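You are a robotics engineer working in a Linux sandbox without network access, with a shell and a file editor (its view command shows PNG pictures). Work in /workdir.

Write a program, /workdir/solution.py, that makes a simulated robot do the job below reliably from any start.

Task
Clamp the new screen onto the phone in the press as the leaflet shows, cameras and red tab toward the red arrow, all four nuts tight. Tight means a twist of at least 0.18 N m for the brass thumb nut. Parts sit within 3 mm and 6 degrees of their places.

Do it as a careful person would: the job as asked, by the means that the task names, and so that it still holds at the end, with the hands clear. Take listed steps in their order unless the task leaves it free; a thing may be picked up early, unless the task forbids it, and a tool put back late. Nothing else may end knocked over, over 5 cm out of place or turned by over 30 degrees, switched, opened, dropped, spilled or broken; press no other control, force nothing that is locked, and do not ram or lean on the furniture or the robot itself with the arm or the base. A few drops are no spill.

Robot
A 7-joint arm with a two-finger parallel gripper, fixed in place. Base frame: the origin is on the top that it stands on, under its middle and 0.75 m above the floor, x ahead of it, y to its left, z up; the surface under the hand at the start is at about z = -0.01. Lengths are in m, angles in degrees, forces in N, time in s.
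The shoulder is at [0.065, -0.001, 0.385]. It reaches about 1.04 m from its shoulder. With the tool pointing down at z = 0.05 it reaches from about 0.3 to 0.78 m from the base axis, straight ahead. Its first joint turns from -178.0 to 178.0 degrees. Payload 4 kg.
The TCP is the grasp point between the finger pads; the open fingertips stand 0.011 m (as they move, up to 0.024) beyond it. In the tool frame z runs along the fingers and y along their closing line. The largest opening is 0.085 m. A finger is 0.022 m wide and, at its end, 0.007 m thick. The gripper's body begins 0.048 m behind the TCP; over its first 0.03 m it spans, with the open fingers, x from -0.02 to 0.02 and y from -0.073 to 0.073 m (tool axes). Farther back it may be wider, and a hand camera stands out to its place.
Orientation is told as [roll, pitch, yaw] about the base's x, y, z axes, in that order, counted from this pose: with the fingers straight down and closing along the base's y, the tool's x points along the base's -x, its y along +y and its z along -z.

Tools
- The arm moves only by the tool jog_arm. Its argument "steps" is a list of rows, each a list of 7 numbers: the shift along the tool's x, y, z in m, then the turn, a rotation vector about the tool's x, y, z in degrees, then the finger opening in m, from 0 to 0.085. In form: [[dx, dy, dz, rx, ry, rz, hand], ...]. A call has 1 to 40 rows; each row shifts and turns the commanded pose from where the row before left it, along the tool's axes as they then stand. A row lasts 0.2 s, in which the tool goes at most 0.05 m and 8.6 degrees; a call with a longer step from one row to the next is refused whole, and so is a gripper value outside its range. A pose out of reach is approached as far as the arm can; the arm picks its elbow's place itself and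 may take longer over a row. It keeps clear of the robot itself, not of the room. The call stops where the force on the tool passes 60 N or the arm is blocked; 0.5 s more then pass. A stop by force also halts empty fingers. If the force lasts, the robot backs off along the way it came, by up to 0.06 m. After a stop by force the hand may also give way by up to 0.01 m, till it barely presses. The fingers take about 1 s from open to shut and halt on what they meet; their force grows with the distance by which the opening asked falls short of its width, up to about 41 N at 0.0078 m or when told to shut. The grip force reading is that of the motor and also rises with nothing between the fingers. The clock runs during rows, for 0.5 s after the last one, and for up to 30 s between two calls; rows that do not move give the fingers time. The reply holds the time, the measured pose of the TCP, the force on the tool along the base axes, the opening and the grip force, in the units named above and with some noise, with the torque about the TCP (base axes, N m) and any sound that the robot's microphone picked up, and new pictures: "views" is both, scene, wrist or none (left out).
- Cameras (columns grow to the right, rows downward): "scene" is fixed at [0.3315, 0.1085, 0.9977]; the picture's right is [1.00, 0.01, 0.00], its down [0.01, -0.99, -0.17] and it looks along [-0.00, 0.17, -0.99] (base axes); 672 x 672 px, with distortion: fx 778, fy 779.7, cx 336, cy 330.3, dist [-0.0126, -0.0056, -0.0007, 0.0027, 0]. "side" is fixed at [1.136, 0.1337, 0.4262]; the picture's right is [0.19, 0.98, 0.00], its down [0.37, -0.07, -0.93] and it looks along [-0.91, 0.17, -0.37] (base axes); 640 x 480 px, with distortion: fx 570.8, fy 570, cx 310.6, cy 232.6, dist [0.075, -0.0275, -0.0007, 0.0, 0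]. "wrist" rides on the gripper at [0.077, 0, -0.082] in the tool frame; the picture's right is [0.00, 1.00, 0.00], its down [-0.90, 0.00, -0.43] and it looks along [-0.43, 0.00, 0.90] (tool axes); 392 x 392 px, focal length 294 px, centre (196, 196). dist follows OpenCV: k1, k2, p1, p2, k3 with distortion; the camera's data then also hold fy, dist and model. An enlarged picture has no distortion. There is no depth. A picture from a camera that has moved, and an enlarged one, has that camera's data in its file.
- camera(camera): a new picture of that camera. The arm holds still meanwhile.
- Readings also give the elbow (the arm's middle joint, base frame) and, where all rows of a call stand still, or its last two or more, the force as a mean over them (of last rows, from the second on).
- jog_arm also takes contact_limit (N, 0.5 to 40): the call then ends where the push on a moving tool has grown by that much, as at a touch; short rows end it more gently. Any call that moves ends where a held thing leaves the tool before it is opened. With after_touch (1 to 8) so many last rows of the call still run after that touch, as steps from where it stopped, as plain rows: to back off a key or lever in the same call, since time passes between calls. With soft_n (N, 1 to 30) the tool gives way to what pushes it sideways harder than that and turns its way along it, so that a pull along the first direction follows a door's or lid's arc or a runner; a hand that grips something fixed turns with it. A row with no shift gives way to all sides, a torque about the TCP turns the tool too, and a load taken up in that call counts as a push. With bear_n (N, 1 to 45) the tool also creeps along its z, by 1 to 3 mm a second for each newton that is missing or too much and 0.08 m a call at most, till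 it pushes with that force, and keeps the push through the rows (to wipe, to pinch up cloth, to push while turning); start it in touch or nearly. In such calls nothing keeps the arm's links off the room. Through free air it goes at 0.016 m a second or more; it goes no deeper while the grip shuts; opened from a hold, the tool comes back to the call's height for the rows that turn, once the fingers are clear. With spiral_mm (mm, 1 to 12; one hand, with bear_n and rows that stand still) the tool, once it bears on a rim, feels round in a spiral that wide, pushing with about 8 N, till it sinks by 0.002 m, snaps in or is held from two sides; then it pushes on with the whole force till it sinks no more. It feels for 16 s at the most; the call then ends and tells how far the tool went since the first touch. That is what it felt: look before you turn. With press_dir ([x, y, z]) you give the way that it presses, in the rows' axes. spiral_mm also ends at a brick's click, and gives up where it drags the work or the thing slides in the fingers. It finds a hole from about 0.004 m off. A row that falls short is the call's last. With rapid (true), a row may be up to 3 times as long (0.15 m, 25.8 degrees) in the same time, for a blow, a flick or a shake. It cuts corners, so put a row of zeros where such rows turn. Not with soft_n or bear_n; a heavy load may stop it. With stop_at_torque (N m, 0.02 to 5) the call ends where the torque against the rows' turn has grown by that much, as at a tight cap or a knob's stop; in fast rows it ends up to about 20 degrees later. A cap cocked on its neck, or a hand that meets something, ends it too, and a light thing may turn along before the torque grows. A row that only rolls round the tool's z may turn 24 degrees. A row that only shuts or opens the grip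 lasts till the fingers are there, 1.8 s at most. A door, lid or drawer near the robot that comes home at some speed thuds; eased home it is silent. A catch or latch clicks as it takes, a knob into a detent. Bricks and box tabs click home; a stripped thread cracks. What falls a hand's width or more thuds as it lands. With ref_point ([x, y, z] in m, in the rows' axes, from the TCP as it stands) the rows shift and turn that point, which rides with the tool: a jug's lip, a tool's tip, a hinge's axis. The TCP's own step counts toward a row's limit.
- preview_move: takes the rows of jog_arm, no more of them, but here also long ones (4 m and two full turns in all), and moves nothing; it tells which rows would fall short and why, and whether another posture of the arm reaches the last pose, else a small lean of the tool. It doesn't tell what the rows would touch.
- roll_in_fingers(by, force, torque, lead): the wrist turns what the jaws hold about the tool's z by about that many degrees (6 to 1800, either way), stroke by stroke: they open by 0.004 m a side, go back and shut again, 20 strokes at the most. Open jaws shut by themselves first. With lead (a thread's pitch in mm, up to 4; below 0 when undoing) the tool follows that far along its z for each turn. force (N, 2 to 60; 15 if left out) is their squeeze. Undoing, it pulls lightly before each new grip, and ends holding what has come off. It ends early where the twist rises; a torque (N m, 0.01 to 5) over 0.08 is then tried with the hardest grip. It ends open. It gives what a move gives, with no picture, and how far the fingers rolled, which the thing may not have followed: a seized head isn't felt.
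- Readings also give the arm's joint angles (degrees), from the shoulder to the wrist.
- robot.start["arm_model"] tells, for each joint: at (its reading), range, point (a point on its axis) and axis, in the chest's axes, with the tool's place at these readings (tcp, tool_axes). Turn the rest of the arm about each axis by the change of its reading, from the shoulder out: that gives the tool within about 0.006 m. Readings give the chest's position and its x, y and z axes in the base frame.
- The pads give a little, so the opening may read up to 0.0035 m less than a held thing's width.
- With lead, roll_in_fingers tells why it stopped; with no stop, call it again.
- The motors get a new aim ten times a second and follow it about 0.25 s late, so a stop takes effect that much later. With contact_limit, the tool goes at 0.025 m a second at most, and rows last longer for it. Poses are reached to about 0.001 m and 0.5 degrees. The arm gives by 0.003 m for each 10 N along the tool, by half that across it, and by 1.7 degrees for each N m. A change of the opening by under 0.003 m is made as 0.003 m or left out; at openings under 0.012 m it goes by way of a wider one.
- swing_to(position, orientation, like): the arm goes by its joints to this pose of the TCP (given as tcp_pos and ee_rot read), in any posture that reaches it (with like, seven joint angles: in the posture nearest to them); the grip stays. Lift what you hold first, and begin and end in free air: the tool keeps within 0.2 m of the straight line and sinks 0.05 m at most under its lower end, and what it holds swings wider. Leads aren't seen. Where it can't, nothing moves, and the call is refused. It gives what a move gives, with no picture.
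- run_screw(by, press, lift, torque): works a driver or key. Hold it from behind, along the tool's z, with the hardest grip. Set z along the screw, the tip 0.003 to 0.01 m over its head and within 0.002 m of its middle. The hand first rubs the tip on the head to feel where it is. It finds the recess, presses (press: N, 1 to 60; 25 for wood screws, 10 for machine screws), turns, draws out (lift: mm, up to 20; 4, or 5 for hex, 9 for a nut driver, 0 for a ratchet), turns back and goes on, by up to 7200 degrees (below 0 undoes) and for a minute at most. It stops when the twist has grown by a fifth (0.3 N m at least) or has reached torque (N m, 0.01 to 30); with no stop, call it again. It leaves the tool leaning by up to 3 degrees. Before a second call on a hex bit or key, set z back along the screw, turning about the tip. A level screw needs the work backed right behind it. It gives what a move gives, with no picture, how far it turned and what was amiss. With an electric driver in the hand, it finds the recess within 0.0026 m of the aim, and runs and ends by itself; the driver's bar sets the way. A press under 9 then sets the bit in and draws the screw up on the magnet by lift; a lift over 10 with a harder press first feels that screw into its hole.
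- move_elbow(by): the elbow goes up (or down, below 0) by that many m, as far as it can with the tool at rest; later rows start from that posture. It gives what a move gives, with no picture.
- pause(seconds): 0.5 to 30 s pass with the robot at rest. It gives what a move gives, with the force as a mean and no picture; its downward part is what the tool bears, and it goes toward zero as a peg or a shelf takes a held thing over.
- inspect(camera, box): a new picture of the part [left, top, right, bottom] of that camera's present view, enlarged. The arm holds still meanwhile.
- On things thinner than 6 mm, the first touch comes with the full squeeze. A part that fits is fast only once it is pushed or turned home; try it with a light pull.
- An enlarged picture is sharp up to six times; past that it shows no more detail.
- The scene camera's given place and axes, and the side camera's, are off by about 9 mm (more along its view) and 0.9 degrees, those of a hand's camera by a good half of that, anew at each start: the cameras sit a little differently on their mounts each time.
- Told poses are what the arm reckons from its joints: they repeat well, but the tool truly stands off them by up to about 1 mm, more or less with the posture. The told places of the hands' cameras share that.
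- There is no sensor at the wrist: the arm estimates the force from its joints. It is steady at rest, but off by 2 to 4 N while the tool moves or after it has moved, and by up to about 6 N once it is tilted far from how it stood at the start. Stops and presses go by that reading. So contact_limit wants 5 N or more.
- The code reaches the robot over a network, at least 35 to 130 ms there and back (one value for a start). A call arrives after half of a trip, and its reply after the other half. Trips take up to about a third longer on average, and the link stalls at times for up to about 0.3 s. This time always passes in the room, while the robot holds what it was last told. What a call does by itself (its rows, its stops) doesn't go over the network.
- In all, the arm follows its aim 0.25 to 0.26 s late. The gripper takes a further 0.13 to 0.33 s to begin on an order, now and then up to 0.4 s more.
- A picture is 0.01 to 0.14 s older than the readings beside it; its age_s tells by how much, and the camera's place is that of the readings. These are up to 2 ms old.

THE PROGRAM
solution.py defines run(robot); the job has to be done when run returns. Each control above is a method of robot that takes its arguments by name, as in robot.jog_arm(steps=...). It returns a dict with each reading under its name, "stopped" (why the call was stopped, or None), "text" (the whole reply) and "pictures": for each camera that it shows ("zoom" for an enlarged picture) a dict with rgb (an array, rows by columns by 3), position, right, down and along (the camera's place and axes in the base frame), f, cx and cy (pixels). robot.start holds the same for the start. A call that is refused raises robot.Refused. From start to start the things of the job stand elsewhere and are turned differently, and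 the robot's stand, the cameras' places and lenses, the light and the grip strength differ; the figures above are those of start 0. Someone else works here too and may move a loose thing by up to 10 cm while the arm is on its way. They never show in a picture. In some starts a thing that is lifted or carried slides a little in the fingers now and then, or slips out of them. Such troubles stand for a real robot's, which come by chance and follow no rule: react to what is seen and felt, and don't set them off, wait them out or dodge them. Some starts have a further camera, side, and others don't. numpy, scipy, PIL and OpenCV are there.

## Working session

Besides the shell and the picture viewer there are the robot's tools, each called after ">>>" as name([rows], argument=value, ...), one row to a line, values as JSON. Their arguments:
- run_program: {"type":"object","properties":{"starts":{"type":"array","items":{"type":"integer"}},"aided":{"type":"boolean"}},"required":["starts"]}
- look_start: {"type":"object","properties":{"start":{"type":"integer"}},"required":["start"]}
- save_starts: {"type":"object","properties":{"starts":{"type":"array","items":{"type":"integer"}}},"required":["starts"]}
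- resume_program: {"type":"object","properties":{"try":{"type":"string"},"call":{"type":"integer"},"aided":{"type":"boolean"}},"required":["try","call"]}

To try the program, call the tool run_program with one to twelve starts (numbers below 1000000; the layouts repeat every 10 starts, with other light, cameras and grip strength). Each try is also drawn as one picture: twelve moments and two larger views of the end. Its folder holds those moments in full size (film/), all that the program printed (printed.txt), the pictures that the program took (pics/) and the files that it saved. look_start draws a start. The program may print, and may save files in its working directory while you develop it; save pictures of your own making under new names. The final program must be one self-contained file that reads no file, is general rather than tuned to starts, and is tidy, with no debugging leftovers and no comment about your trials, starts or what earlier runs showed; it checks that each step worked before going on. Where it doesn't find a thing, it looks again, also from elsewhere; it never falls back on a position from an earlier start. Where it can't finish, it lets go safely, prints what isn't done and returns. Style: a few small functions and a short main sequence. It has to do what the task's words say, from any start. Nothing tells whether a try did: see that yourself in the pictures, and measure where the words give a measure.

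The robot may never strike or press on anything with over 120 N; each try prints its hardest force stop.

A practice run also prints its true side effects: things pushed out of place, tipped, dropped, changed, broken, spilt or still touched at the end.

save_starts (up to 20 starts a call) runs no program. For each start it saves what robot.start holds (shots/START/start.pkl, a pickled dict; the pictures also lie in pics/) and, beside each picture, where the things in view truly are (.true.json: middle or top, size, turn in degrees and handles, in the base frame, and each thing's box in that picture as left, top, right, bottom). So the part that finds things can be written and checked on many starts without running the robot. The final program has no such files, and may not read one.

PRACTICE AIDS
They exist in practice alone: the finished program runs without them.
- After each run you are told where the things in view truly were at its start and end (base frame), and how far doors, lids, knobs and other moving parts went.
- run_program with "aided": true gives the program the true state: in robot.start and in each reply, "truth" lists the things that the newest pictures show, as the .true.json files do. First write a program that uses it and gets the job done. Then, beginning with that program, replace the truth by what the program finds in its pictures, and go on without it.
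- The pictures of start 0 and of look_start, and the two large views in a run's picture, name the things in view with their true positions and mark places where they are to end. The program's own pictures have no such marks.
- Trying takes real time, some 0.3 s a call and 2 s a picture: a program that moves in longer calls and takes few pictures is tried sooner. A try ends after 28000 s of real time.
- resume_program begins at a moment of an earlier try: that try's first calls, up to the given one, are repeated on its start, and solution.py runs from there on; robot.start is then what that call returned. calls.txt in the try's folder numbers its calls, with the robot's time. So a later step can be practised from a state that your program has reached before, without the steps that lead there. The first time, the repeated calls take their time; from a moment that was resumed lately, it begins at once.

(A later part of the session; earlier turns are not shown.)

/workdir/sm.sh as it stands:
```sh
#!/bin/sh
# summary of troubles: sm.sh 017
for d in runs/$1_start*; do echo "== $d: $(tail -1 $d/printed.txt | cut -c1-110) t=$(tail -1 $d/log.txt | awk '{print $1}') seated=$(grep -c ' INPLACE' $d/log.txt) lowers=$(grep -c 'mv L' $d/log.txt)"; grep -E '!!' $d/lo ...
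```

```bash
cd /workdir && ./sm.sh 055 30
```

```text
== runs/055_start50: Stopped because short run. Not done: nuts, tightening. t=450.6 seated=7 lowers=28
 123.3 !! ASIDE
 123.3 !! the new screen could not be taken by its middle
 244.2 !! DROP tumble 0.04799463333382637
 261.5 !! lay_flat the fingers missed the clamp bar
 284.2 !! ASIDE
 290.4 !! LAID FLAT (548.2,340.0,5.4 y5.84 t0.00)
 313.2 !! ASIDE
 319.3 !! LAID FLAT (559.6,287.6,5.4 y8.28 t0.00)
 390.5 !! DROP tumble 0.038259328459424646
 410.3 !! ASIDE
 419.0 !! LAID FLAT (577.5,243.9,5.4 y11.35 t0.00)
== runs/055_start53: Stopped because short run. Not done: nuts, tightening. t=354.6 seated=7 lowers=21
 210.2 !! DROP tumble 0.03747719235873663
 225.2 !! lay_flat the fingers missed the clamp bar
 315.3 !! DROP tumble 0.04703906707434635
== runs/055_start59: Stopped because the clamp bar is not where it was seen. Not done: bars, nuts, tightening. t=424.2 seated=5 lowers=16
 206.5 !! DROP tumble 0.03965991525148581
 246.7 !! ASIDE
 246.7 !! the arm fell short of a pose
 289.2 !! ASIDE
 289.2 !! the arm fell short of a pose
 301.8 !! lay_flat the clamp bar is not where it was seen
 311.6 !! lay_flat the clamp bar is not where it was seen
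 321.5 !! lay_flat the clamp bar is not where it was seen
 331.3 !! lay_flat the clamp bar is not where it was seen
 341.6 !! lay_flat the clamp bar is not where it was seen
 351.7 !! lay_flat the clamp bar is not where it was seen
 362.8 !! lay_flat the clamp bar is not where it was seen
 372.4 !! lay_flat the clamp bar is not where it was seen
 383.4 !! lay_flat the clamp bar is not where it was seen
 392.9 !! lay_flat the clamp bar is not where it was seen
 402.2 !! lay_flat the clamp bar is not where it was seen
 411.7 !! lay_flat the clamp bar is not where it was seen
 421.3 !! lay_flat the clamp bar is not where it was seen
== runs/055_start62: Stopped because short run. Not done: nuts, tightening. t=458.8 seated=7 lowers=29
 228.1 !! DROP tumble 0.036034879025225924
 242.5 !! lay_flat the fingers met something on the way to the clamp bar
 266.2 !! ROOM
 276.5 !! ASIDE
 282.1 !! LAID FLAT (547.1,396.2,4.8 y11.54 t0.00)
 344.2 !! DROP tumble 0.03854795348555009
 362.0 !! lay_flat the fingers missed the clamp bar
 382.1 !! lay_flat the fingers missed the clamp bar
 400.9 !! lay_flat the fingers missed the clamp bar
 420.3 !! ASIDE
 425.9 !! LAID FLAT (595.2,351.5,4.8 y-2.33 t0.00)
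== runs/055_start65: Stopped because short run. Not done: nuts, tightening. t=353.1 seated=7 lowers=21
 224.0 !! DROP tumble 0.04299410146530783
 294.3 !! DROP tumble 0.04031887297721993
 309.8 !! lay_flat the fingers missed the clamp bar
== runs/055_start66: Stopped because short run. Not done: nuts, tightening. t=343.2 seated=7 lowers=20
 209.3 !! DROP tumble 0.04570118567958147
 232.8 !! ASIDE
 238.6 !! LAID FLAT (541.1,407.8,5.2 y25.26 t0.00)
 294.5 !! DROP tumble 0.03761750934642828
 309.6 !! lay_flat the fingers missed the clamp bar
== runs/055_start67: Stopped because short run. Not done: nuts, tightening. t=430.3 seated=7 lowers=25
 130.1 !! ASIDE
 130.1 !! the new screen could not be taken by its middle
 264.9 !! DROP tumble 0.044785376843539934
 278.6 !! lay_flat the fingers met something on the way to the clamp bar
 294.4 !! ROOM
 297.2 !! lay_flat the fingers met something on the way to the clamp bar
 307.0 !! ROOM
 320.8 !! ASIDE
 326.6 !! LAID FLAT (567.0,395.1,4.5 y-12.47 t0.00)
 390.3 !! DROP tumble 0.0458007934266874
== runs/055_start68: Stopped because short run. Not done: nuts, tightening. t=318.2 seated=7 lowers=18
 213.4 !! DROP tumble 0.03957772011632703
 269.9 !! DROP tumble 0.03816376741811121
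```

```bash
cd /workdir && grep -v "  fit" runs/055_start59/log.txt | awk '$1>206 && $1<302' | cut -c1-175 | head -90; echo; grep -v "no reach\|  fit\|   mv   " runs/055_start62/log.txt | awk '$1>344' | cut -c1-130 | head -40
```

```text
 206.5    grip 0 0.0 29.9
 206.5 !! DROP tumble 0.03965991525148581
 206.5 !! carry_in DROPPED BY HARNESS
 207.7    grip 0.01 0.0101 0.1
 208.6    mv   (585.2,-416.3,130.4 y-60.32 t0.07) True [-0.3 -0.  -0.6] [-0.1  0.2 -0. ] [-43  65 -15  48  15  67 -29] [-0.3 -0.7 -1.5] 0.0101 
 208.6 !! NOT IN PLACE clamp bar False
 210.6    mv   (564.5,-395.5,306.7 y-45.02 t12.00) True [ 0.3 -0.1  0.4] [-0.1  0.2 -0. ] [-47  42 -20  65  18  62 -18] [ 0.   0.3 -0.6] 0.0101 
 210.6   strips
 211.7    mv   (564.5,-395.5,306.7 y-45.02 t12.00) True [ 0.3 -0.2  0.9] [-0.1  0.1 -0. ] [-47  43 -20  65  18  62 -18] [ 0.2  0.6 -0.7] 0.0101 
 211.7 FOUND clamp bar (632.0,-389.8,18.2 y119.98 t0.00)
 217.0    mv   (632.0,-389.8,130.4 y-60.02 t0.00) True [-0.7  0.   0.3] [-0.2 -0.1 -0.2] [-38  70 -15  38  15  73 -31] [ 0.2  0.8 -0.1] 0.0279 
 218.3    mv   (632.0,-389.8,64.8 y-60.02 t0.00) True [-0.3 -0.4  0.1] [ 0.3 -0.2  0.3] [-38  75 -14  39  15  67 -31] [ 0.7 -1.1 -0.1] 0.0279 
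 222.1    mv   (631.9,-389.4,48.9 y-60.27 t0.00) True [0.  0.2 0. ] [ 0.2 -0.2  0. ] [-38  76 -14  39  15  65 -31] [ 0.6 -1.2 -0.3] 0.0279 
 223.6    mv L (631.9,-389.4,29.4 y-60.27 t0.00) True [ 0.6 -0.6  0. ] [-0.2 -0.1  0. ] [-38  78 -14  37  15  65 -31] [-0.4  0.  -1.1] 0.0279 
 224.3    mv   (631.9,-389.4,29.9 y-60.27 t0.00) True [ 0.4 -0.3 -0.2] [-0.2 -0.2  0. ] [-38  78 -14  38  15  65 -31] [-0.5 -0.1 -0.8] 0.0279 
 225.5    grip 0 0.0181 43.8
 225.5 PICKED clamp bar (632.0,-389.3,20.8 y119.70 t0.28) hold [-0.4 -0.   9.4] [  0.  -0. 180.]
 226.8    mv   (632.1,-389.4,106.8 y-60.28 t0.08) True [-0.5 -0.1  0.2] [-0.1 -0.1  0. ] [-38  71 -15  38  16  71 -32] [-0.2  0.3 -1.7] 0.0181 
 230.3    mv   (448.7,-306.4,106.8 y44.98 t0.00) True [ 0.1 -0.3  0.4] [0.2 0.2 0.1] [-61  54 -38  95  44  46  47] [-0.5 -0.2 -0.9] 0.0181 
 230.3   HOLD [ 2.   0.8 -4.1] [  30.6   -0.  -177.2] at (450.6,-305.3,110.5 y-135.19 t19.40)
 233.3    mv   (447.4,-306.5,78.9 y45.14 t19.60) False [ 2.1  1.4 -6.8] [-0.4 -0.2 -0.2] [-78  64 -48  96  38  39  64] [-2.2 -0.2 12.5] 0.0181 
 234.0    mv   (447.4,-306.5,78.9 y45.14 t19.60) False [ 1.9  1.5 -6.7] [-0.3  0.4 -0.2] [-79  64 -49  95  38  39  64] [-5.5 -0.9 25.6] 0.0181 
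 234.8    mv   (447.4,-306.5,78.9 y45.14 t19.60) False [ 1.8  1.7 -6.3] [-0.2  0.4 -0.1] [-78  64 -49  95  38  39  64] [-7.6 -1.3 39.1] 0.0181 
 234.8 !! insert the arm fell short of a pose
 234.8   HOLD [2.1 0.7 6.3] [  28.3   -0.  -177.2] at (451.7,-305.6,80.2 y-135.42 t1.87)
 237.9    mv   (448.3,-308.0,130.4 y45.20 t20.00) False [-5.5 -3.6 20.2] [ 0.7 -0.8  0.3] [-78  61 -50  95  36  42  64] [-0.5 -1.8 -2.3] 0.0181 
 238.8    mv   (448.3,-308.0,130.4 y45.20 t20.00) True [-0.4 -0.9  0.4] [-0.  -0.1 -0. ] [-80  60 -52  95  35  44  65] [-0.8  0.1 -1.6] 0.0181 
 245.2    mv   (514.4,-452.5,130.4 y-59.62 t18.14) True [-0.8 -0.8  0.6] [ 0.3  0.1 -0.1] [-23  55  34  85 -42  33  14] [-0.3  0.5 -2.7] 0.0181 
 246.7    mv   (514.4,-452.5,41.3 y-59.62 t18.14) True [-0.3 -0.5  0.4] [ 0.2 -0.  -0. ] [-27  63  27  84 -46  24  18] [ 0.3  0.4 -1.8] 0.0181 
 246.7 !! ASIDE
 246.7 !! carry_in the arm fell short of a pose
 248.6    mv L (514.5,-452.4,0.4 y-59.61 t18.13) False [  9.4   0.3 -27.8] [ 0.1 -0.1 -0.1] [-27  64  26  84 -47  23  18] [ 0.5 -0.2 -0.5] 0.0181 stopped in row 6: the force o
 249.7    grip 0.0281 0.0283 0.0
 251.4    mv   (514.5,-452.5,130.4 y-59.58 t18.09) True [ 0.6 -0.1 -0.3] [ 0.1  0.  -0.1] [-23  54  33  85 -40  33  13] [ 0.9  0.2 -1.2] 0.0283 
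 251.4 !! NOT IN PLACE clamp bar False
 254.9    mv   (494.3,-432.3,306.7 y-45.02 t12.00) True [ 0.3 -0.1  0.2] [-0.2 -0.1 -0. ] [-32  38  22  73 -16  59  11] [ 0.6 -0.2 -2.1] 0.0283 
 254.9   strips
 255.9    mv   (494.3,-432.3,306.7 y-45.02 t12.00) True [ 0.2 -0.3  0.5] [-0.2 -0.1  0.1] [-32  38  22  73 -16  59  11] [ 0.7 -0.3 -2.1] 0.0283 
 255.9 FOUND clamp bar (515.8,-456.4,18.4 y120.04 t0.00)
 262.1    mv   (515.8,-456.4,130.4 y-59.96 t0.00) True [-0.3  0.   0.5] [ 0.2 -0.1  0.2] [-36  61  22  57 -21  63  -3] [-0.1 -0.8  0.1] 0.0283 
 263.5    mv   (515.8,-456.4,64.8 y-59.96 t0.00) True [ 0.4 -0.2 -0.2] [ 0.2 -0.1  0.1] [-36  67  20  58 -22  57  -2] [ 0.1 -0.6 -0.3] 0.0283 
 267.1    mv   (515.7,-456.2,47.1 y-60.06 t0.00) True [-1.   0.   0.8] [ 0.2 -0.1  0. ] [-36  68  20  58 -23  56  -2] [ 0.2  0.3 -0.6] 0.0283 
 268.6    mv L (515.7,-456.2,27.6 y-60.06 t0.00) True [ 0.6 -0.3  0.1] [0.2 0.  0. ] [-37  70  19  57 -23  54  -2] [ 0.7 -1.2  0.3] 0.0283 
 269.4    mv   (515.7,-456.2,28.1 y-60.06 t0.00) True [ 0.2 -0.2  0.6] [ 0.1 -0.1  0. ] [-37  70  20  57 -23  54  -2] [ 0.1 -0.5  0.1] 0.0283 
 270.7    grip 0 0.0181 43.9
 270.7 PICKED clamp bar (516.3,-455.8,18.6 y119.90 t0.32) hold [-0.3 -0.   9.4] [  0.  -0. 180.]
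 272.1    mv   (515.8,-456.2,106.8 y-60.07 t0.04) True [-0.7 -0.1  0.4] [-0.4 -0.2  0.1] [-36  63  21  58 -21  61  -3] [ 0.2 -1.1 -2.4] 0.0181 
 274.8    mv   (448.2,-306.9,106.8 y-135.02 t0.00) True [0.5 0.2 0.3] [ 0.1  0.1 -0.1] [-15  52  37  97 -42  45 -61] [ 1.6 -0.5 -2.1] 0.0181 
 274.8   HOLD [ 0.4 -0.2 -1.2] [  21.4   -0.  -178.6] at (447.5,-307.6,107.7 y44.99 t13.58)
 277.6    mv   (448.4,-306.5,82.2 y-134.89 t13.68) False [ 0.7 -1.8 -4.4] [ 0.1 -0.5  0. ] [ -4  59  44  94 -36  44 -74] [0.  1.1 7.2] 0.0181 
 278.3    mv   (448.4,-306.5,82.2 y-134.89 t13.68) False [ 0.5 -1.7 -3.9] [ 0.3 -0.1  0. ] [ -3  59  45  94 -36  44 -74] [ 0.3  0.4 13.6] 0.0181 
 279.0    mv   (448.4,-306.5,82.2 y-134.89 t13.68) False [ 0.4 -1.7 -3.9] [0.6 0.1 0. ] [ -3  59  45  95 -36  43 -74] [ 1.3 -0.2 21. ] 0.0181 
 279.0 !! insert the arm fell short of a pose
 279.0   HOLD [ 3.4 -0.2  2.2] [  31.9   -0.1 -176.8] at (447.4,-310.2,84.8 y44.94 t6.68)
 279.0    no reach (511.7,-451.8,27.2 y119.80 t5.00) -173
 279.0    no reach (514.9,-456.9,17.8 y120.18 t20.45) -173
 282.0    mv   (449.9,-307.3,130.4 y-134.90 t13.81) False [-2.4  4.4 12.2] [-0.7  0.4 -0.1] [ -2  56  47  95 -33  47 -75] [ 0.4  0.4 -2.5] 0.0181 
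 282.7    mv   (449.9,-307.3,130.4 y-134.90 t13.81) True [ 0.2 -0.5  0.1] [-0.1  0.1  0.1] [ -2  55  48  94 -32  48 -76] [-0.8  0.7 -1.9] 0.0181 
 287.6    mv   (437.5,-497.3,130.4 y-59.79 t20.45) True [ 0.2 -0.   1.1] [-0.1 -0.5 -0.1] [-55  49  -6  90  21  21 -26] [ 0.7 -0.3 -1.8] 0.0181 
 289.2    mv   (437.5,-497.3,36.9 y-59.79 t20.45) True [-0.5 -0.4  0.7] [-0.2 -0.2 -0.1] [-52  59  -1  90  22  10 -29] [-0.6  0.6 -3. ] 0.0181 
 289.2 !! ASIDE
 289.2 !! carry_in the arm fell short of a pose
 290.5    mv L (437.6,-497.2,0.4 y-59.76 t20.41) False [ 10.2   0.8 -28.2] [-0.1 -0.2 -0.1] [-52  60   0  90  22  10 -29] [-0.7 -0.7 -0.8] 0.0181 stopped in row 4: the force o
 291.7    grip 0.0281 0.0283 0.0
 293.4    mv   (437.3,-497.2,130.4 y-59.74 t20.34) True [-0.7  0.1 -0.2] [-0.1 -0.1  0.1] [-54  49  -5  91  20  21 -25] [ 0.7 -0.4 -2.3] 0.0283 
 293.4 !! NOT IN PLACE clamp bar False
 295.4    mv   (416.4,-476.1,306.7 y-45.02 t12.00) True [-0.8  0.1 -0.7] [-0.2  0.3 -0. ] [-67  36 -22  77  15  56  -2] [ 0.5 -0.3 -1.6] 0.0283 
 295.4   strips (434.7,-494.7,15.4 y-58.17 t0.00)
 300.3    mv   (434.7,-494.7,130.4 y-58.17 t0.00) True [-0.  -0.5  0.5] [-0.  -0.1 -0.1] [-59  59 -15  64  15  58 -14] [ 1.   0.  -1.6] 0.0283 
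 301.8    mv   (434.7,-494.7,68.9 y-58.17 t0.00) True [-0.5  0.1 -0.3] [ 0.1 -0.  -0.1] [-59  64 -14  65  15  52 -14] [ 0.5 -0.5 -0.2] 0.0283 
 301.8   strips
 301.8 !! pick_up the clamp bar is not where it was seen
 301.8 !! lay_flat the clamp bar is not where it was seen

 344.2    grip 0 0.0 25.8
 344.2 !! DROP tumble 0.03854795348555009
 344.2 !! carry_in DROPPED BY HARNESS
 345.4    grip 0.01 0.0101 0.2
 346.5 !! NOT IN PLACE clamp bar False
 348.6   strips (592.2,360.4,4.8 y4.19 t0.00)
 356.7   strips (589.7,360.7,4.8 y4.19 t0.00)
 359.5    mv L (589.7,360.7,24.5 y4.19 t0.00) True [-0.1  0.2  0.5] [ 0.   0.1 -0. ] [ 35  69   1  58  -2  51 -28] [ 0.6  0.4 -0.5
 362.0    grip 0 0.0 26.0
 362.0 !! pick_up the fingers missed the clamp bar
 362.0 !! lay_flat the fingers missed the clamp bar
 363.6    grip 0.01 0.0101 0.1
 365.3 !! NOT IN PLACE clamp bar False
 368.2   strips (592.7,358.9,4.8 y1.70 t0.00)
 376.4   strips (591.2,358.3,4.8 y1.70 t0.00)
 379.2    mv L (591.2,358.3,15.5 y1.70 t0.00) False [-0.1 -0.2 -8.1] [-0.  -0.1 -0. ] [ 34  69   2  58  -2  51 -30] [ 1.1 -0.5  0.
 382.1    grip 0 0.0 25.9
 382.1 !! pick_up the fingers missed the clamp bar
 382.1 !! lay_flat the fingers missed the clamp bar
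 383.5    grip 0.01 0.0101 0.0
 386.0 !! NOT IN PLACE clamp bar False
 388.9   strips (593.6,357.0,4.8 y1.25 t0.00)
 395.8   strips (592.6,356.4,4.8 y1.25 t0.00)
 398.7    mv L (592.6,356.4,24.5 y1.25 t0.00) True [-0.2  0.5  0. ] [-0.1 -0.   0.1] [ 34  69   2  58  -2  51 -30] [1.9 0.2 1.1] 0
 400.9    grip 0 0.0 22.2
 400.9 !! pick_up the fingers missed the clamp bar
 400.9 !! lay_flat the fingers missed the clamp bar
 402.2    grip 0.01 0.0101 0.0
 403.9 !! NOT IN PLACE clamp bar False
 406.1   strips (595.2,351.5,4.8 y-2.33 t0.00)
 410.3   strips (596.2,351.2,4.8 y-1.80 t0.00)
 413.2    mv L (596.2,351.2,15.5 y-1.80 t0.00) False [-0.5  0.2 -8.1] [ 0.  -0.1  0. ] [ 34  69   2  58  -3  51 -32] [ 0.3 -0.7  1
 415.5    grip 0 0.0179 31.8
 415.5 PICKED clamp bar (596.2,351.1,4.6 y-1.80 t0.14) hold [ 0.4 -0.  20. ] [0. 0. 0.]
 420.3 !! ASIDE
 422.6    mv L (567.2,294.7,-10.2 y8.74 t0.03) False [ -0.2  -0.1 -41.8] [ 0.  -0.   0.1] [ 30  63   0  74   0  42 -21] [ 0.3 -2.3
 423.8    grip 0.0279 0.0281 0.0
 425.9 !! LAID FLAT (595.2,351.5,4.8 y-2.33 t0.00)
 429.3   strips (565.3,294.5,4.8 y8.45 t0.00)
 430.9 FOUND clamp bar (565.8,294.7,7.7 y8.66 t0.00)
```

```bash
cd /workdir && ls && cat build.sh && wc -l src/*.py && cat src/g_bench.py
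```

```text
__pycache__
after.py
arm0.py
arm1.py
ba0.py
build.sh
cfg.py
cfg.sh
debug.py
dev.py
e1.py
e2.py
ed.py
exp.py
fits.py
gather.py
held.py
inject.py
inject2.py
k.py
lf.sh
lg.sh
lib.py
mosaic.py
p1.py
pics
resume.py
rs.sh
runs
short.py
shots
sm.sh
solution.py
src
src_017
src_025
src_031
src_041
src_048
start0
t1.py
t10.py
t2.py
t20.py
t21.py
t22.py
t23.py
t24.py
t25.py
t26.py
t27.py
t28.py
t29.py
t3.py
t30.py
t31.py
t32.py
t33.py
t34.py
t35.py
t36.py
t37.py
t38.py
t39.py
t4.py
t40.py
t41.py
t42.py
t43.py
t44.py
t45.py
t46.py
t47.py
t48.py
t49.py
t5.py
t6.py
t7.py
t8.py
t9.py
t_model.py
t_press.py
tq.py
v
vac.py
#!/bin/sh
cd /workdir; cat src/[a-z]_*.py "$@" > solution.py; python3 -m py_compile solution.py && wc -l solution.py
   78 src/a_geometry.py
   81 src/b_models.py
  151 src/c_vision.py
  111 src/d_parts.py
  144 src/e_arm.py
   86 src/f_press.py
  494 src/g_bench.py
 1145 total


# ---------------------------------------------------------------- finding and taking parts

LOOKOUTS = [(-0.21, -0.02), (0, -0.13), (0, 0.1), (0.22, -0.03)]    # in the press's frame
LEAFLET_Y = 0.18                                                    # the leaflet stands beyond
STAND_X, STAND_Y = 0.145, 0.23                                      # the robot's stand overhangs the table so far
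FALLEN_TILTS = [(0, 0), (13, 0), (-13, 0), (26, 0), (-26, 0), (0, 25), (0, -25)]    # pitch, roll
FALLEN_LIFTS = range(-10, 60, 13)                                   # mm
CLOSE_TILTS = [(0, 0), (6, 0), (-6, 0), (0, 12), (0, -12), (12, 0), (-12, 0), (0, 24), (0, -24)]
GRASP_SHIFTS = [(0, 0), (0, 5), (0, 10), (10, 10), (-12, 0), (18, 15), (-25, 0), (20, 25), (30, 0), (-40, 0),
                (45, 10), (45, 25)]                                 # mm along the part, lean


class Bench:
    """The press and what is known of the things round it."""

    def __init__(self, arm, press):
        self.arm, self.press = arm, press
        self.table = press[2, 3] - BED_HEIGHT
        self.clear = self.table + 0.13          # a height at which the tool passes over everything
        self.latest = press @ frame(x=-0.1)     # where the next search begins
        self.fitted = []                        # kind and pose of each part that is in its place
        self.vacated = {}                       # for each flat part, the pose in which it first lay on its rails
        self.missed = []                        # where the present part could not be taken
        self.felt = []                          # where the fingertips met something as they went for it

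    def travel(self, goal):
        self.arm.travel(goal, self.clear)

    def laid_out_height(self, kind):
        return self.table + kind.rest + kind.thickness

    def is_laid_out(self, kind, pose):
        return abs(pose[2, 3] - self.laid_out_height(kind)) < 7 * MM and tilt_of(pose) < 5

    def bite(self, kind, pose):
        """How deep to take a part: one that lies on other things by its own sides only, deeper after a miss."""
        if kind is TUMBLED_BAR and self.misses_at(pose) % 2 == 0:
            return kind.thickness - BAR.rest - MM       # with the fingertips just clear of any rail
        if pose[2, 3] < self.laid_out_height(kind) + 3 * MM:
            return kind.bite
        return min(kind.bite, max(kind.thickness, 6 * MM) + (2.5 * self.misses_at(pose) - 0.5) * MM)

    def is_loose(self, kind, pose, margin=6 * MM):
        """Whether a pose is that of a part over the table, and neither fitted nor drawn on the leaflet."""
        return (pose is not None and (inv(self.press) @ pose)[1, 3] < LEAFLET_Y
                and corners(kind, pose)[:, 2].min() > self.table - margin
                and not any(other is kind and apart(pose, place) < 0.012 for other, place in self.fitted))

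    def misses_at(self, pose):
        return sum(apart(pose, other) < 0.015 for other in self.missed)

    def obstacles(self):
        """Points on the press, on the fitted parts and on what the fingertips have met."""
        return np.vstack([carry(self.press, STUD_POINTS), carry(self.press, PRESS_EDGES[:, :3]), *self.felt,
                          *(carry(pose, kind.edges[:, :3]) for kind, pose in self.fitted)])


def corners(kind, pose):
    return box_corners(pose, kind.length / 2, kind.width / 2)


def under_stand(kind, pose):
    ends = corners(kind, pose)
    x, y, _ = np.linspace(ends[:2], ends[2:]).T
    return np.any((x < STAND_X) & (np.abs(y) < STAND_Y))


def outward(pose, by):
    """A pose shifted straight away from the robot."""
    return frame(*by * pose[:2, 3] / np.linalg.norm(pose[:2, 3])) @ pose


def look_closely(arm, kind, guess):
    """The pose of a part that lies near a guess, or None, from a new enlarged picture."""
    view = arm.close_view(raised(guess, 4 * MM), kind.length / 2 + 0.02, kind.width / 2 + 0.02)
    if kind is TUMBLED_BAR:
        return next(iter(red_strips(view, guess, 0.03)), None)
    level, level_share = fit_part(view, kind, [raised(levelled(guess), z * MM) for z in (0, -3, 3)], askew=False)
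    if level_share > 0.85:
        return level
    pose, share = fit_part(view, kind, [raised(guess, z * MM) @ frame(0, 0, 0, 0, *tilt)
                                        for tilt in CLOSE_TILTS for z in (0, 6, -6, 12, 18)], askew=True)
    if level_share > max(0.75, share - 0.08):
        return level
    return pose if share > 0.7 else None


def look_around(bench, fallen):
    """Pictures from one lookout after another, each with its spot and whether to heed fallen parts in it."""
    arm = bench.arm
    spots = sorted((bench.press @ frame(*spot) for spot in LOOKOUTS), key=lambda spot: apart(spot, bench.latest))
    if fallen:
        spots.insert(0, frame(*bench.latest[:2, 3], bench.press[2, 3], yaw_of(bench.press)))
    arm.rise(bench.clear)
    arm.straighten()
    for turn, spot in itertools.product((0, 35, -35), spots):
        lookout = viewpoint(spot, yaw_of(spot) + turn, 0.29)
        if arm.reaches(lookout):
            bench.travel(lookout)
            yield arm.view(), spot, fallen or turn != 0


def search(bench, kind, fallen):
    """Poses of the loose parts of a kind, the least missed and nearest first, from the first lookout that shows any."""
    for view, spot, thorough in look_around(bench, fallen):
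        centre, radius = at_height(spot, bench.laid_out_height(kind)), 0.25 if kind is NUT else 0.2
        for lies in [(), (FALLEN_TILTS, FALLEN_LIFTS)][:1 + thorough]:
            exact = [look_closely(bench.arm, kind, pose) for pose in locate(view, kind, centre, radius, *lies)
                     if bench.is_loose(kind, pose, margin=0.02)]
            found = [pose for pose in exact if bench.is_loose(kind, pose) and bench.misses_at(pose) < 5]
            if found:
                return sorted(found, key=lambda pose: (bench.misses_at(pose), apart(pose, bench.press)))
    raise Lost(f"no loose {kind.name} was found")


def grasp(kind, turn=0, offset=0, lean=0, bite=None):
    """The tool's pose in a part's frame, turned, shifted along the part (mm) and leaning toward the camera."""
    depth = (bite or kind.bite) - 0.011 * np.sin(np.radians(abs(lean)))
    return (frame(yaw=turn) @ frame(x=offset * MM, z=-depth, pitch=lean)
            @ frame(z=fingertip_lead(kind.width)) @ DOWNWARD)


def suits_press(hold):
    """Whether fingers that hold a part so pass between the studs."""
    return np.abs(carry(inv(hold), [[0, 0, 0.02], [0, 0, -0.03]])[:, 0]).max() < 0.013


def crowding(kind, part, way, points):
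    """How much of the open hand's breadth, in 4 mm slices, meets the points as it is lowered round a part."""
    x, y, z = carry(inv(part @ way), points).T
    height = fingertip_lead(kind.width) - z
    beyond = np.abs(y) - kind.width / 2
    least_bite = min(kind.thickness - 2.5 * MM, 6 * MM)
    met = ((carry(inv(part), points)[:, 2] > -least_bite) & (height > 0) & (beyond > -4 * MM)
           & (beyond < np.interp(height, [0, 0.02, 0.045], [0.0135, 0.018, 0.041]))
           & (np.abs(x) < np.interp(height, [0.035, 0.045], [0.016, 0.023])))
    return len(np.unique(x[met] // (4 * MM)))


def clears_leaflet(bench, tool):
    return carry(inv(bench.press) @ tool, [0.1, 0, -0.08])[1] < LEAFLET_Y + 0.02


def within_reach(bench, tool):
    """Whether the tool can be lowered to a pose, with a margin downward and toward the robot's base."""
    return bench.arm.reaches(at_height(tool, bench.clear), tool, raised(outward(tool, -4 * MM), -4 * MM))


def choose_grasp(bench, kind, part, others):
    """The least crowded, most central, upright and untwisted way to take a part that the arm has room for."""
    turns = sorted(range(0, 360, 15 if kind is NUT else 180),
                   key=lambda turn: abs(wrap(yaw_of(part) + turn - yaw_of(bench.press))))
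    choices = ([(turn, 0, lean) for lean in (0, 12) for turn in turns] if kind is NUT
               else [(turn, offset, lean) for turn in turns for offset, lean in GRASP_SHIFTS])
    ways = [grasp(kind, *choice, bench.bite(kind, part)) for choice in choices]
    neighbours = np.reshape([carry(other, kind.edges[:, :3]) for other in others], (-1, 3))
    for way in sorted(ways, key=lambda way: (crowding(kind, part, way, neighbours), not suits_press(inv(way)))):
        if (not crowding(kind, part, way, bench.obstacles()) and clears_leaflet(bench, part @ way)
                and within_reach(bench, part @ way)):
            return way
    bench.felt = []
    raise Trouble(f"the {kind.name} is out of reach")


def hover_over(bench, kind, part, others):
    """Bring the open hand over a part and measure it from there; returns its pose and the grasp."""
    if bench.is_laid_out(kind, part):
        part = at_height(levelled(part), bench.laid_out_height(kind))
    for _ in range(3):
        way = choose_grasp(bench, kind, part, others)
        if kind is NUT:
            turn = frame(yaw=yaw_of(way))
            part, way = part @ turn, inv(turn) @ way
        bench.travel(part @ frame(z=kind.bite + 0.02) @ way)
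        guess, part = part, look_closely(bench.arm, kind, part)
        if not bench.is_loose(kind, part):
            break
        if np.abs(corners(kind, part) - corners(kind, guess)).max() < 4 * MM:
            return part, way
    raise Trouble(f"the {kind.name} is not where it was seen")


def make_room(bench, kind, part, way):
    """Run the open fingers gently in from a part's end, which pushes back a neighbour that lies too close."""
    arm, lift = bench.arm, bench.bite(kind, part) - 6 * MM
    path = [part @ frame(x=np.sign(way[0, 3]) * out, z=lift + up) @ way
            for out, up in ((0.04, 0.025), (0.04, 0), (-0.005, 0))]
    if arm.reaches(*path) and not all(arm.lower(tool, force=11) for tool in path):
        arm.rise(path[0][2, 3])


def reach_down(bench, kind, part, way):
    """Feel with the open fingers how deep they can go round a part; returns the grasp that this allows."""
    arm = bench.arm
    swing = fingertip_lead(kind.width) - fingertip_lead(arm.opening)
    arm.move(part @ frame(z=kind.bite + 0.004) @ way, step=0.01)
    if not arm.lower(part @ frame(z=-swing) @ way):
        short = (inv(part) @ arm.pose)[2, 3] - way[2, 3] + swing + 0.5 * MM
        if short > bench.bite(kind, part) - 1.5 * MM:
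            tips = arm.pose @ frame(z=fingertip_lead(arm.opening))
            bench.felt += [box_corners(tips, along, arm.opening / 2) for along in (0, 0.022)]
            raise Trouble(f"the fingers met something on the way to the {kind.name}")
        way = frame(z=max(0, short)) @ way
    arm.move(part @ way)
    return way


def pick_up(bench, kind, part, others):
    """Take a part and lift it a little, out from under the robot's stand; returns its pose in the tool frame."""
    arm = bench.arm
    arm.opening = kind.width + 2 * kind.play + MM
    part, way = hover_over(bench, kind, part, others)
    if (bench.felt or others) and abs(way[0, 3]) > 0.035:
        make_room(bench, kind, part, way)
    way = reach_down(bench, kind, part, way)
    arm.grip(0)
    if not arm.holds(kind):
        raise Trouble(f"the fingers missed the {kind.name}")
    if kind.width == PLATE.width and bench.is_laid_out(kind, part):
        bench.vacated.setdefault(kind, part)
    hold = inv(way) @ frame(x=-(inv(part) @ arm.pose @ inv(way))[0, 3])
    if under_stand(kind, part):
        arm.rise(arm.aim[2, 3] + 0.02)
        part = arm.aim @ hold
        while under_stand(kind, part):
            part = outward(part, 0.01)
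        arm.move(part @ inv(hold), step=0.015)
    return hold


def take(bench, kind, part, *others):
    """Pick a part up, keeping count of the misses."""
    try:
        hold = pick_up(bench, kind, part, others)
    finally:
        bench.missed.append(part)
    bench.missed, bench.felt = [], []
    return hold


def let_go(bench):
    bench.arm.release()
    bench.arm.rise(bench.clear)


def put_down(bench, kind):
    """Lower what the fingers hold till it rests on something, and let go."""
    if bench.arm.holds(kind):
        bench.arm.lower(at_height(bench.arm.aim, bench.table), step=3 * MM)
    let_go(bench)


def go_aside(bench, kind, hold, source):
    """Carry the held part over vacated rails where it can be taken by its middle, else over where it lay."""
    rails = (raised(pose, kind.thickness - other.thickness) @ frame(yaw=turn)
             for other, pose in reversed(bench.vacated.items()) if kind is not NUT for turn in (0, 180))
    spot = next((spot for spot in rails if not under_stand(kind, spot) and within_reach(bench, spot @ inv(hold))
                 and within_reach(bench, spot @ grasp(kind, lean=5))), source)
    bench.travel(raised(spot @ inv(hold), 0.015))


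def lay_flat(bench, bar):
    """Lay a tumbled bar on vacated rails; one that is held on its edge is tipped over as it is set down."""
    arm = bench.arm
    hold = take(bench, TUMBLED_BAR, bar)
    go_aside(bench, TUMBLED_BAR, hold, arm.pose @ hold)
    upright = arm.aim
    if arm.reading["width"] < TUMBLED_BAR.width:
        tipped = sorted((upright @ hold @ frame(roll=roll) @ inv(hold) for roll in (40, -40)),
                        key=lambda tool: (inv(bench.press) @ tool)[1, 3])
        arm.move(next((tool for tool in tipped if arm.reaches(tool, raised(tool, -0.02))), upright))
    arm.lower(at_height(arm.aim, bench.table), step=3 * MM)
    arm.release()
    arm.move(arm.aim @ frame(z=-0.03), step=0.01)
    arm.move(raised(upright, 0.02))
    bench.latest = upright


def right_bar(bench):
    """Look where a bar was lost; true if it leaned or lay on its edge beside the press, and was laid down anew."""
    for view, spot, _ in itertools.islice(look_around(bench, fallen=True), 1):
        for bar in red_strips(view, at_height(spot, bench.laid_out_height(TUMBLED_BAR)), 0.2):
            if apart(bar, bench.press) > 0.09 and bench.is_loose(TUMBLED_BAR, bar):
                seen = look_closely(bench.arm, BAR, bar)
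                if seen is None or tilt_of(seen) > 5 or bench.misses_at(bar) > 1:
                    lay_flat(bench, bar)
                    return True
    return False


# ---------------------------------------------------------------- putting parts in the press

NUDGES = [(0, 0), (0, 0), (-1, 0), (1, 0), (0, 1), (0, -1), (-2, 0), (2, 0)]    # in steps of 0.8 mm


def measure_hold(arm, kind, hold):
    """A held part's pose in the tool frame: it can slide and swing between the flat fingers."""
    if not arm.holds(kind):
        raise Trouble(f"the {kind.name} slipped out")
    view = arm.close_view(arm.pose @ hold, kind.length / 2 + 0.016, kind.width / 2 + 0.016)
    squeeze = arm.reading["width"] / kind.width if kind in (CUSHION, PAD) else 1
    guesses = [arm.pose @ hold @ frame(z=z * MM, pitch=pitch)
               for pitch in ([0] if kind is NUT else [0, 6, -6, 12, -12, 18, -18]) for z in (0, -4, -8, 4)]
    seen, share = best_fit(view, guesses, kind.edges * [1, squeeze, 1, 1, 1, 1],
                           [3, 0.7, 5, *([0.02, 0.02] if kind is NUT else [0.3, 3]), 0.02])
    if share < 0.65:
        raise Trouble(f"the {kind.name} has shifted in the fingers")
    return inv(arm.pose) @ seen


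def easiest(bench, kind, hold, place):
    """Of the ways round that a part may lie in its place, the one that twists the wrist least."""
    turns = {NUT: range(0, 360, 90), PHONE: [0], SCREEN: [0]}.get(kind, [0, 180])
    return min((place @ frame(yaw=turn) for turn in turns),
               key=lambda pose: abs(bench.arm.wrist_angle(pose @ inv(hold))))


def bring_over(bench, kind, hold, place):
    """Carry the held part over its place, low: flat parts come in between the studs if they can."""
    arm = bench.arm
    x = (inv(bench.press) @ arm.pose @ hold)[0, 3]
    if kind in (BAR, NUT) or abs(x) < 0.13:
        over = at_height(place, bench.press[2, 3] + STUD_TOP + 0.018 + kind.thickness) @ inv(hold)
        arm.travel(over, max(over[2, 3], arm.aim[2, 3] + 0.03))
    else:
        over = at_height(place, bench.press[2, 3] + GUIDE_TOP + 0.015 + kind.thickness) @ inv(hold)
        arm.travel(frame(*np.sign(x) * 0.13 * bench.press[:3, 0]) @ over, over[2, 3])
        arm.move(over, rest=1)


def insert(bench, kind, hold, place):
    """Lower the held part between the guides or over the studs, till it or the fingertips land."""
    arm = bench.arm
    rim = bench.press[2, 3] + (STUD_TOP if kind in (BAR, NUT) else GUIDE_TOP)
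    for nudge in NUDGES:
        hold = measure_hold(arm, kind, hold)
        if not suits_press(hold):
            raise Trouble(f"the {kind.name} has shifted in the fingers")
        goal = place @ frame(*np.multiply(nudge, 0.8 * MM))
        arm.move(at_height(goal, rim + kind.thickness + 4 * MM) @ inv(hold), step=0.01)
        arm.lower(raised(goal, -1.5 * MM) @ inv(hold), step=2.5 * MM, force=9)
        hold = measure_hold(arm, kind, hold)
        heights = corners(kind, arm.pose @ hold)[:, 2]
        tips_below = max(0, fingertip_lead(kind.width) - hold[2, 3] - kind.thickness)
        if heights.max() < place[2, 3] + tips_below + 3 * MM and np.ptp(heights) < 5 * MM:
            return
        arm.rise(arm.aim[2, 3] + rim + kind.thickness + 8 * MM - heights.min())
    raise Trouble(f"the {kind.name} does not go in")


def carry_in(bench, kind, place, part, *others):
    """One try at bringing a part to its place."""
    hold = take(bench, kind, part, *others)
    source = bench.arm.pose @ hold
    try:
        if not suits_press(hold):
            raise Trouble(f"the {kind.name} could not be taken by its middle")
        place = easiest(bench, kind, hold, place)
        bring_over(bench, kind, hold, place)
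        insert(bench, kind, hold, place)
    except Trouble:
        if bench.arm.holds(kind):
            go_aside(bench, kind, measure_hold(bench.arm, kind, hold), source)
        raise
    let_go(bench)


def look_at(bench, kind, place):
    """The pose of the part in or near a place, or None, as seen from above."""
    bench.travel(frame(*place[:2, 3], bench.clear, yaw_of(bench.arm.aim)) @ DOWNWARD)
    return look_closely(bench.arm, kind, place)


def is_seated(kind, part, place):
    return (part is not None and apart(part, place) < 3 * MM
            and np.abs(corners(kind, part) - corners(kind, place)).max() < 3.5 * MM)


def fit(bench, kind, place):
    """Bring a part to its place, beginning anew after a miss or a slip."""
    astray = None
    for attempt in range(16):
        try:
            known = astray is not None and bench.misses_at(astray) < 3
            if kind is BAR and attempt > 0 and not known and right_bar(bench):
                continue
            parts = [astray] if known else search(bench, kind, fallen=attempt > 0)
            bench.latest = parts[0]
            carry_in(bench, kind, place, *parts)
            reason = f"the {kind.name} is not seated"
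        except Lost:
            raise
        except Trouble as trouble:
            reason = trouble
            put_down(bench, kind)
        stopped_at = bench.arm.pose
        astray = look_at(bench, kind, place) if apart(stopped_at, place) < 0.06 else None
        if is_seated(kind, astray, place):
            bench.fitted.append((kind, place))
            return
        bench.latest = stopped_at
    raise Trouble(reason)


# ---------------------------------------------------------------- turning the nuts

TORQUE = 0.3        # N m, with a margin over the 0.18 asked for


def met_torque(stop):
    """Whether a roll ended at the torque asked for, or slipped at one that is safely enough."""
    slipped_at = re.search(r"([\d.]+) N m", stop)
    return "torque asked for" in stop or bool(slipped_at) and float(slipped_at[1]) >= 0.22


def turn_nut(bench, nut, by, squeeze):
    """Turn the nut at a pose clockwise by an angle or until it is tight; true if it is."""
    arm = bench.arm
    arm.opening = NUT.width + 0.012
    way = raised(grasp(NUT), 2 * MM)
    bench.travel(raised(nut @ way, 0.02))
    turned, stop = 0.0, ""
    while by - turned > 20 and not stop:
        if not arm.lower(raised(frame(*nut[:3, 3], yaw_of(arm.aim)), -turned / 360 * PITCH * MM) @ way):
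            raise Trouble("the fingers met something on the way to a nut")
        arm.take(arm.robot.roll_in_fingers(by=min(1800, by - turned), force=squeeze, torque=TORQUE, lead=PITCH))
        arm.aim, arm.opening = arm.pose, arm.reading["width"]
        turned, stop = turned + max(20, arm.reading["fingers rolled"]), arm.reading["stopped"] or ""
    arm.rise(bench.clear)
    return met_torque(stop)


def tighten_all(bench, nuts):
    """Go round the nuts at least three times, since each one eases the others, till all have been tight twice."""
    times_tight = np.zeros(len(nuts))
    for lap in range(7):
        times_tight += [turn_nut(bench, nut, 300 if times else 700, squeeze=60)
                        for nut, times in zip(nuts, times_tight)]
        if lap >= 2 and times_tight.min() >= 2:
            return
    raise Trouble("the nuts do not come tight")


# ---------------------------------------------------------------- the job

def assemble(arm, to_do):
    press = measure_press(arm, search_press(arm))
    bench = Bench(arm, press)
    height = 0.0
    for kind in (CUSHION, PHONE, SCREEN, PAD, PLATE):
        height += kind.thickness
        fit(bench, kind, press @ frame(z=height))
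        to_do.pop(0)
    height += BAR.thickness
    for x in (STUD_X, -STUD_X):
        fit(bench, BAR, press @ frame(x=x, z=height, yaw=90))
    to_do.pop(0)
    nuts = []
    free_run = (THREAD_START - height) / MM / PITCH * 360
    for side, extra in ((1, -180), (-1, 180)):
        for x in (side * STUD_X, -side * STUD_X):
            place = press @ frame(x, side * STUD_Y, THREAD_START + NUT.thickness)
            fit(bench, NUT, place)
            turn_nut(bench, place, free_run + extra, squeeze=15)
            nuts.append(at_height(place, press[2, 3] + height + NUT.thickness))
    to_do.pop(0)
    tighten_all(bench, nuts)
    bench.travel(viewpoint(press, yaw_of(press), 0.22))
    if not all(is_seated(NUT, look_closely(arm, NUT, nut), nut) for nut in nuts):
        raise Trouble("a nut is tight but not down on its bar")
    to_do.pop(0)


def withdraw(arm):
    """Set down whatever the fingers still hold, and take the hand away upward."""
    with contextlib.suppress(Trouble, arm.robot.Refused):
        if arm.opening == 0 and arm.reading["width"] > 5 * MM:
            arm.lower(raised(arm.aim, -0.15), step=3 * MM)
        arm.release()
        arm.rise(0.2)


def run(robot):
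    to_do = ["cushion", "phone", "screen", "pad", "plate", "bars", "nuts", "tightening"]
    arm = Arm(robot)
    try:
        assemble(arm, to_do)
    except (Trouble, robot.Refused) as trouble:
        withdraw(arm)
        print(f"Stopped because {trouble}. Not done: {', '.join(to_do)}.")
    else:
        print("The screen is clamped and all four nuts are tight.")
```

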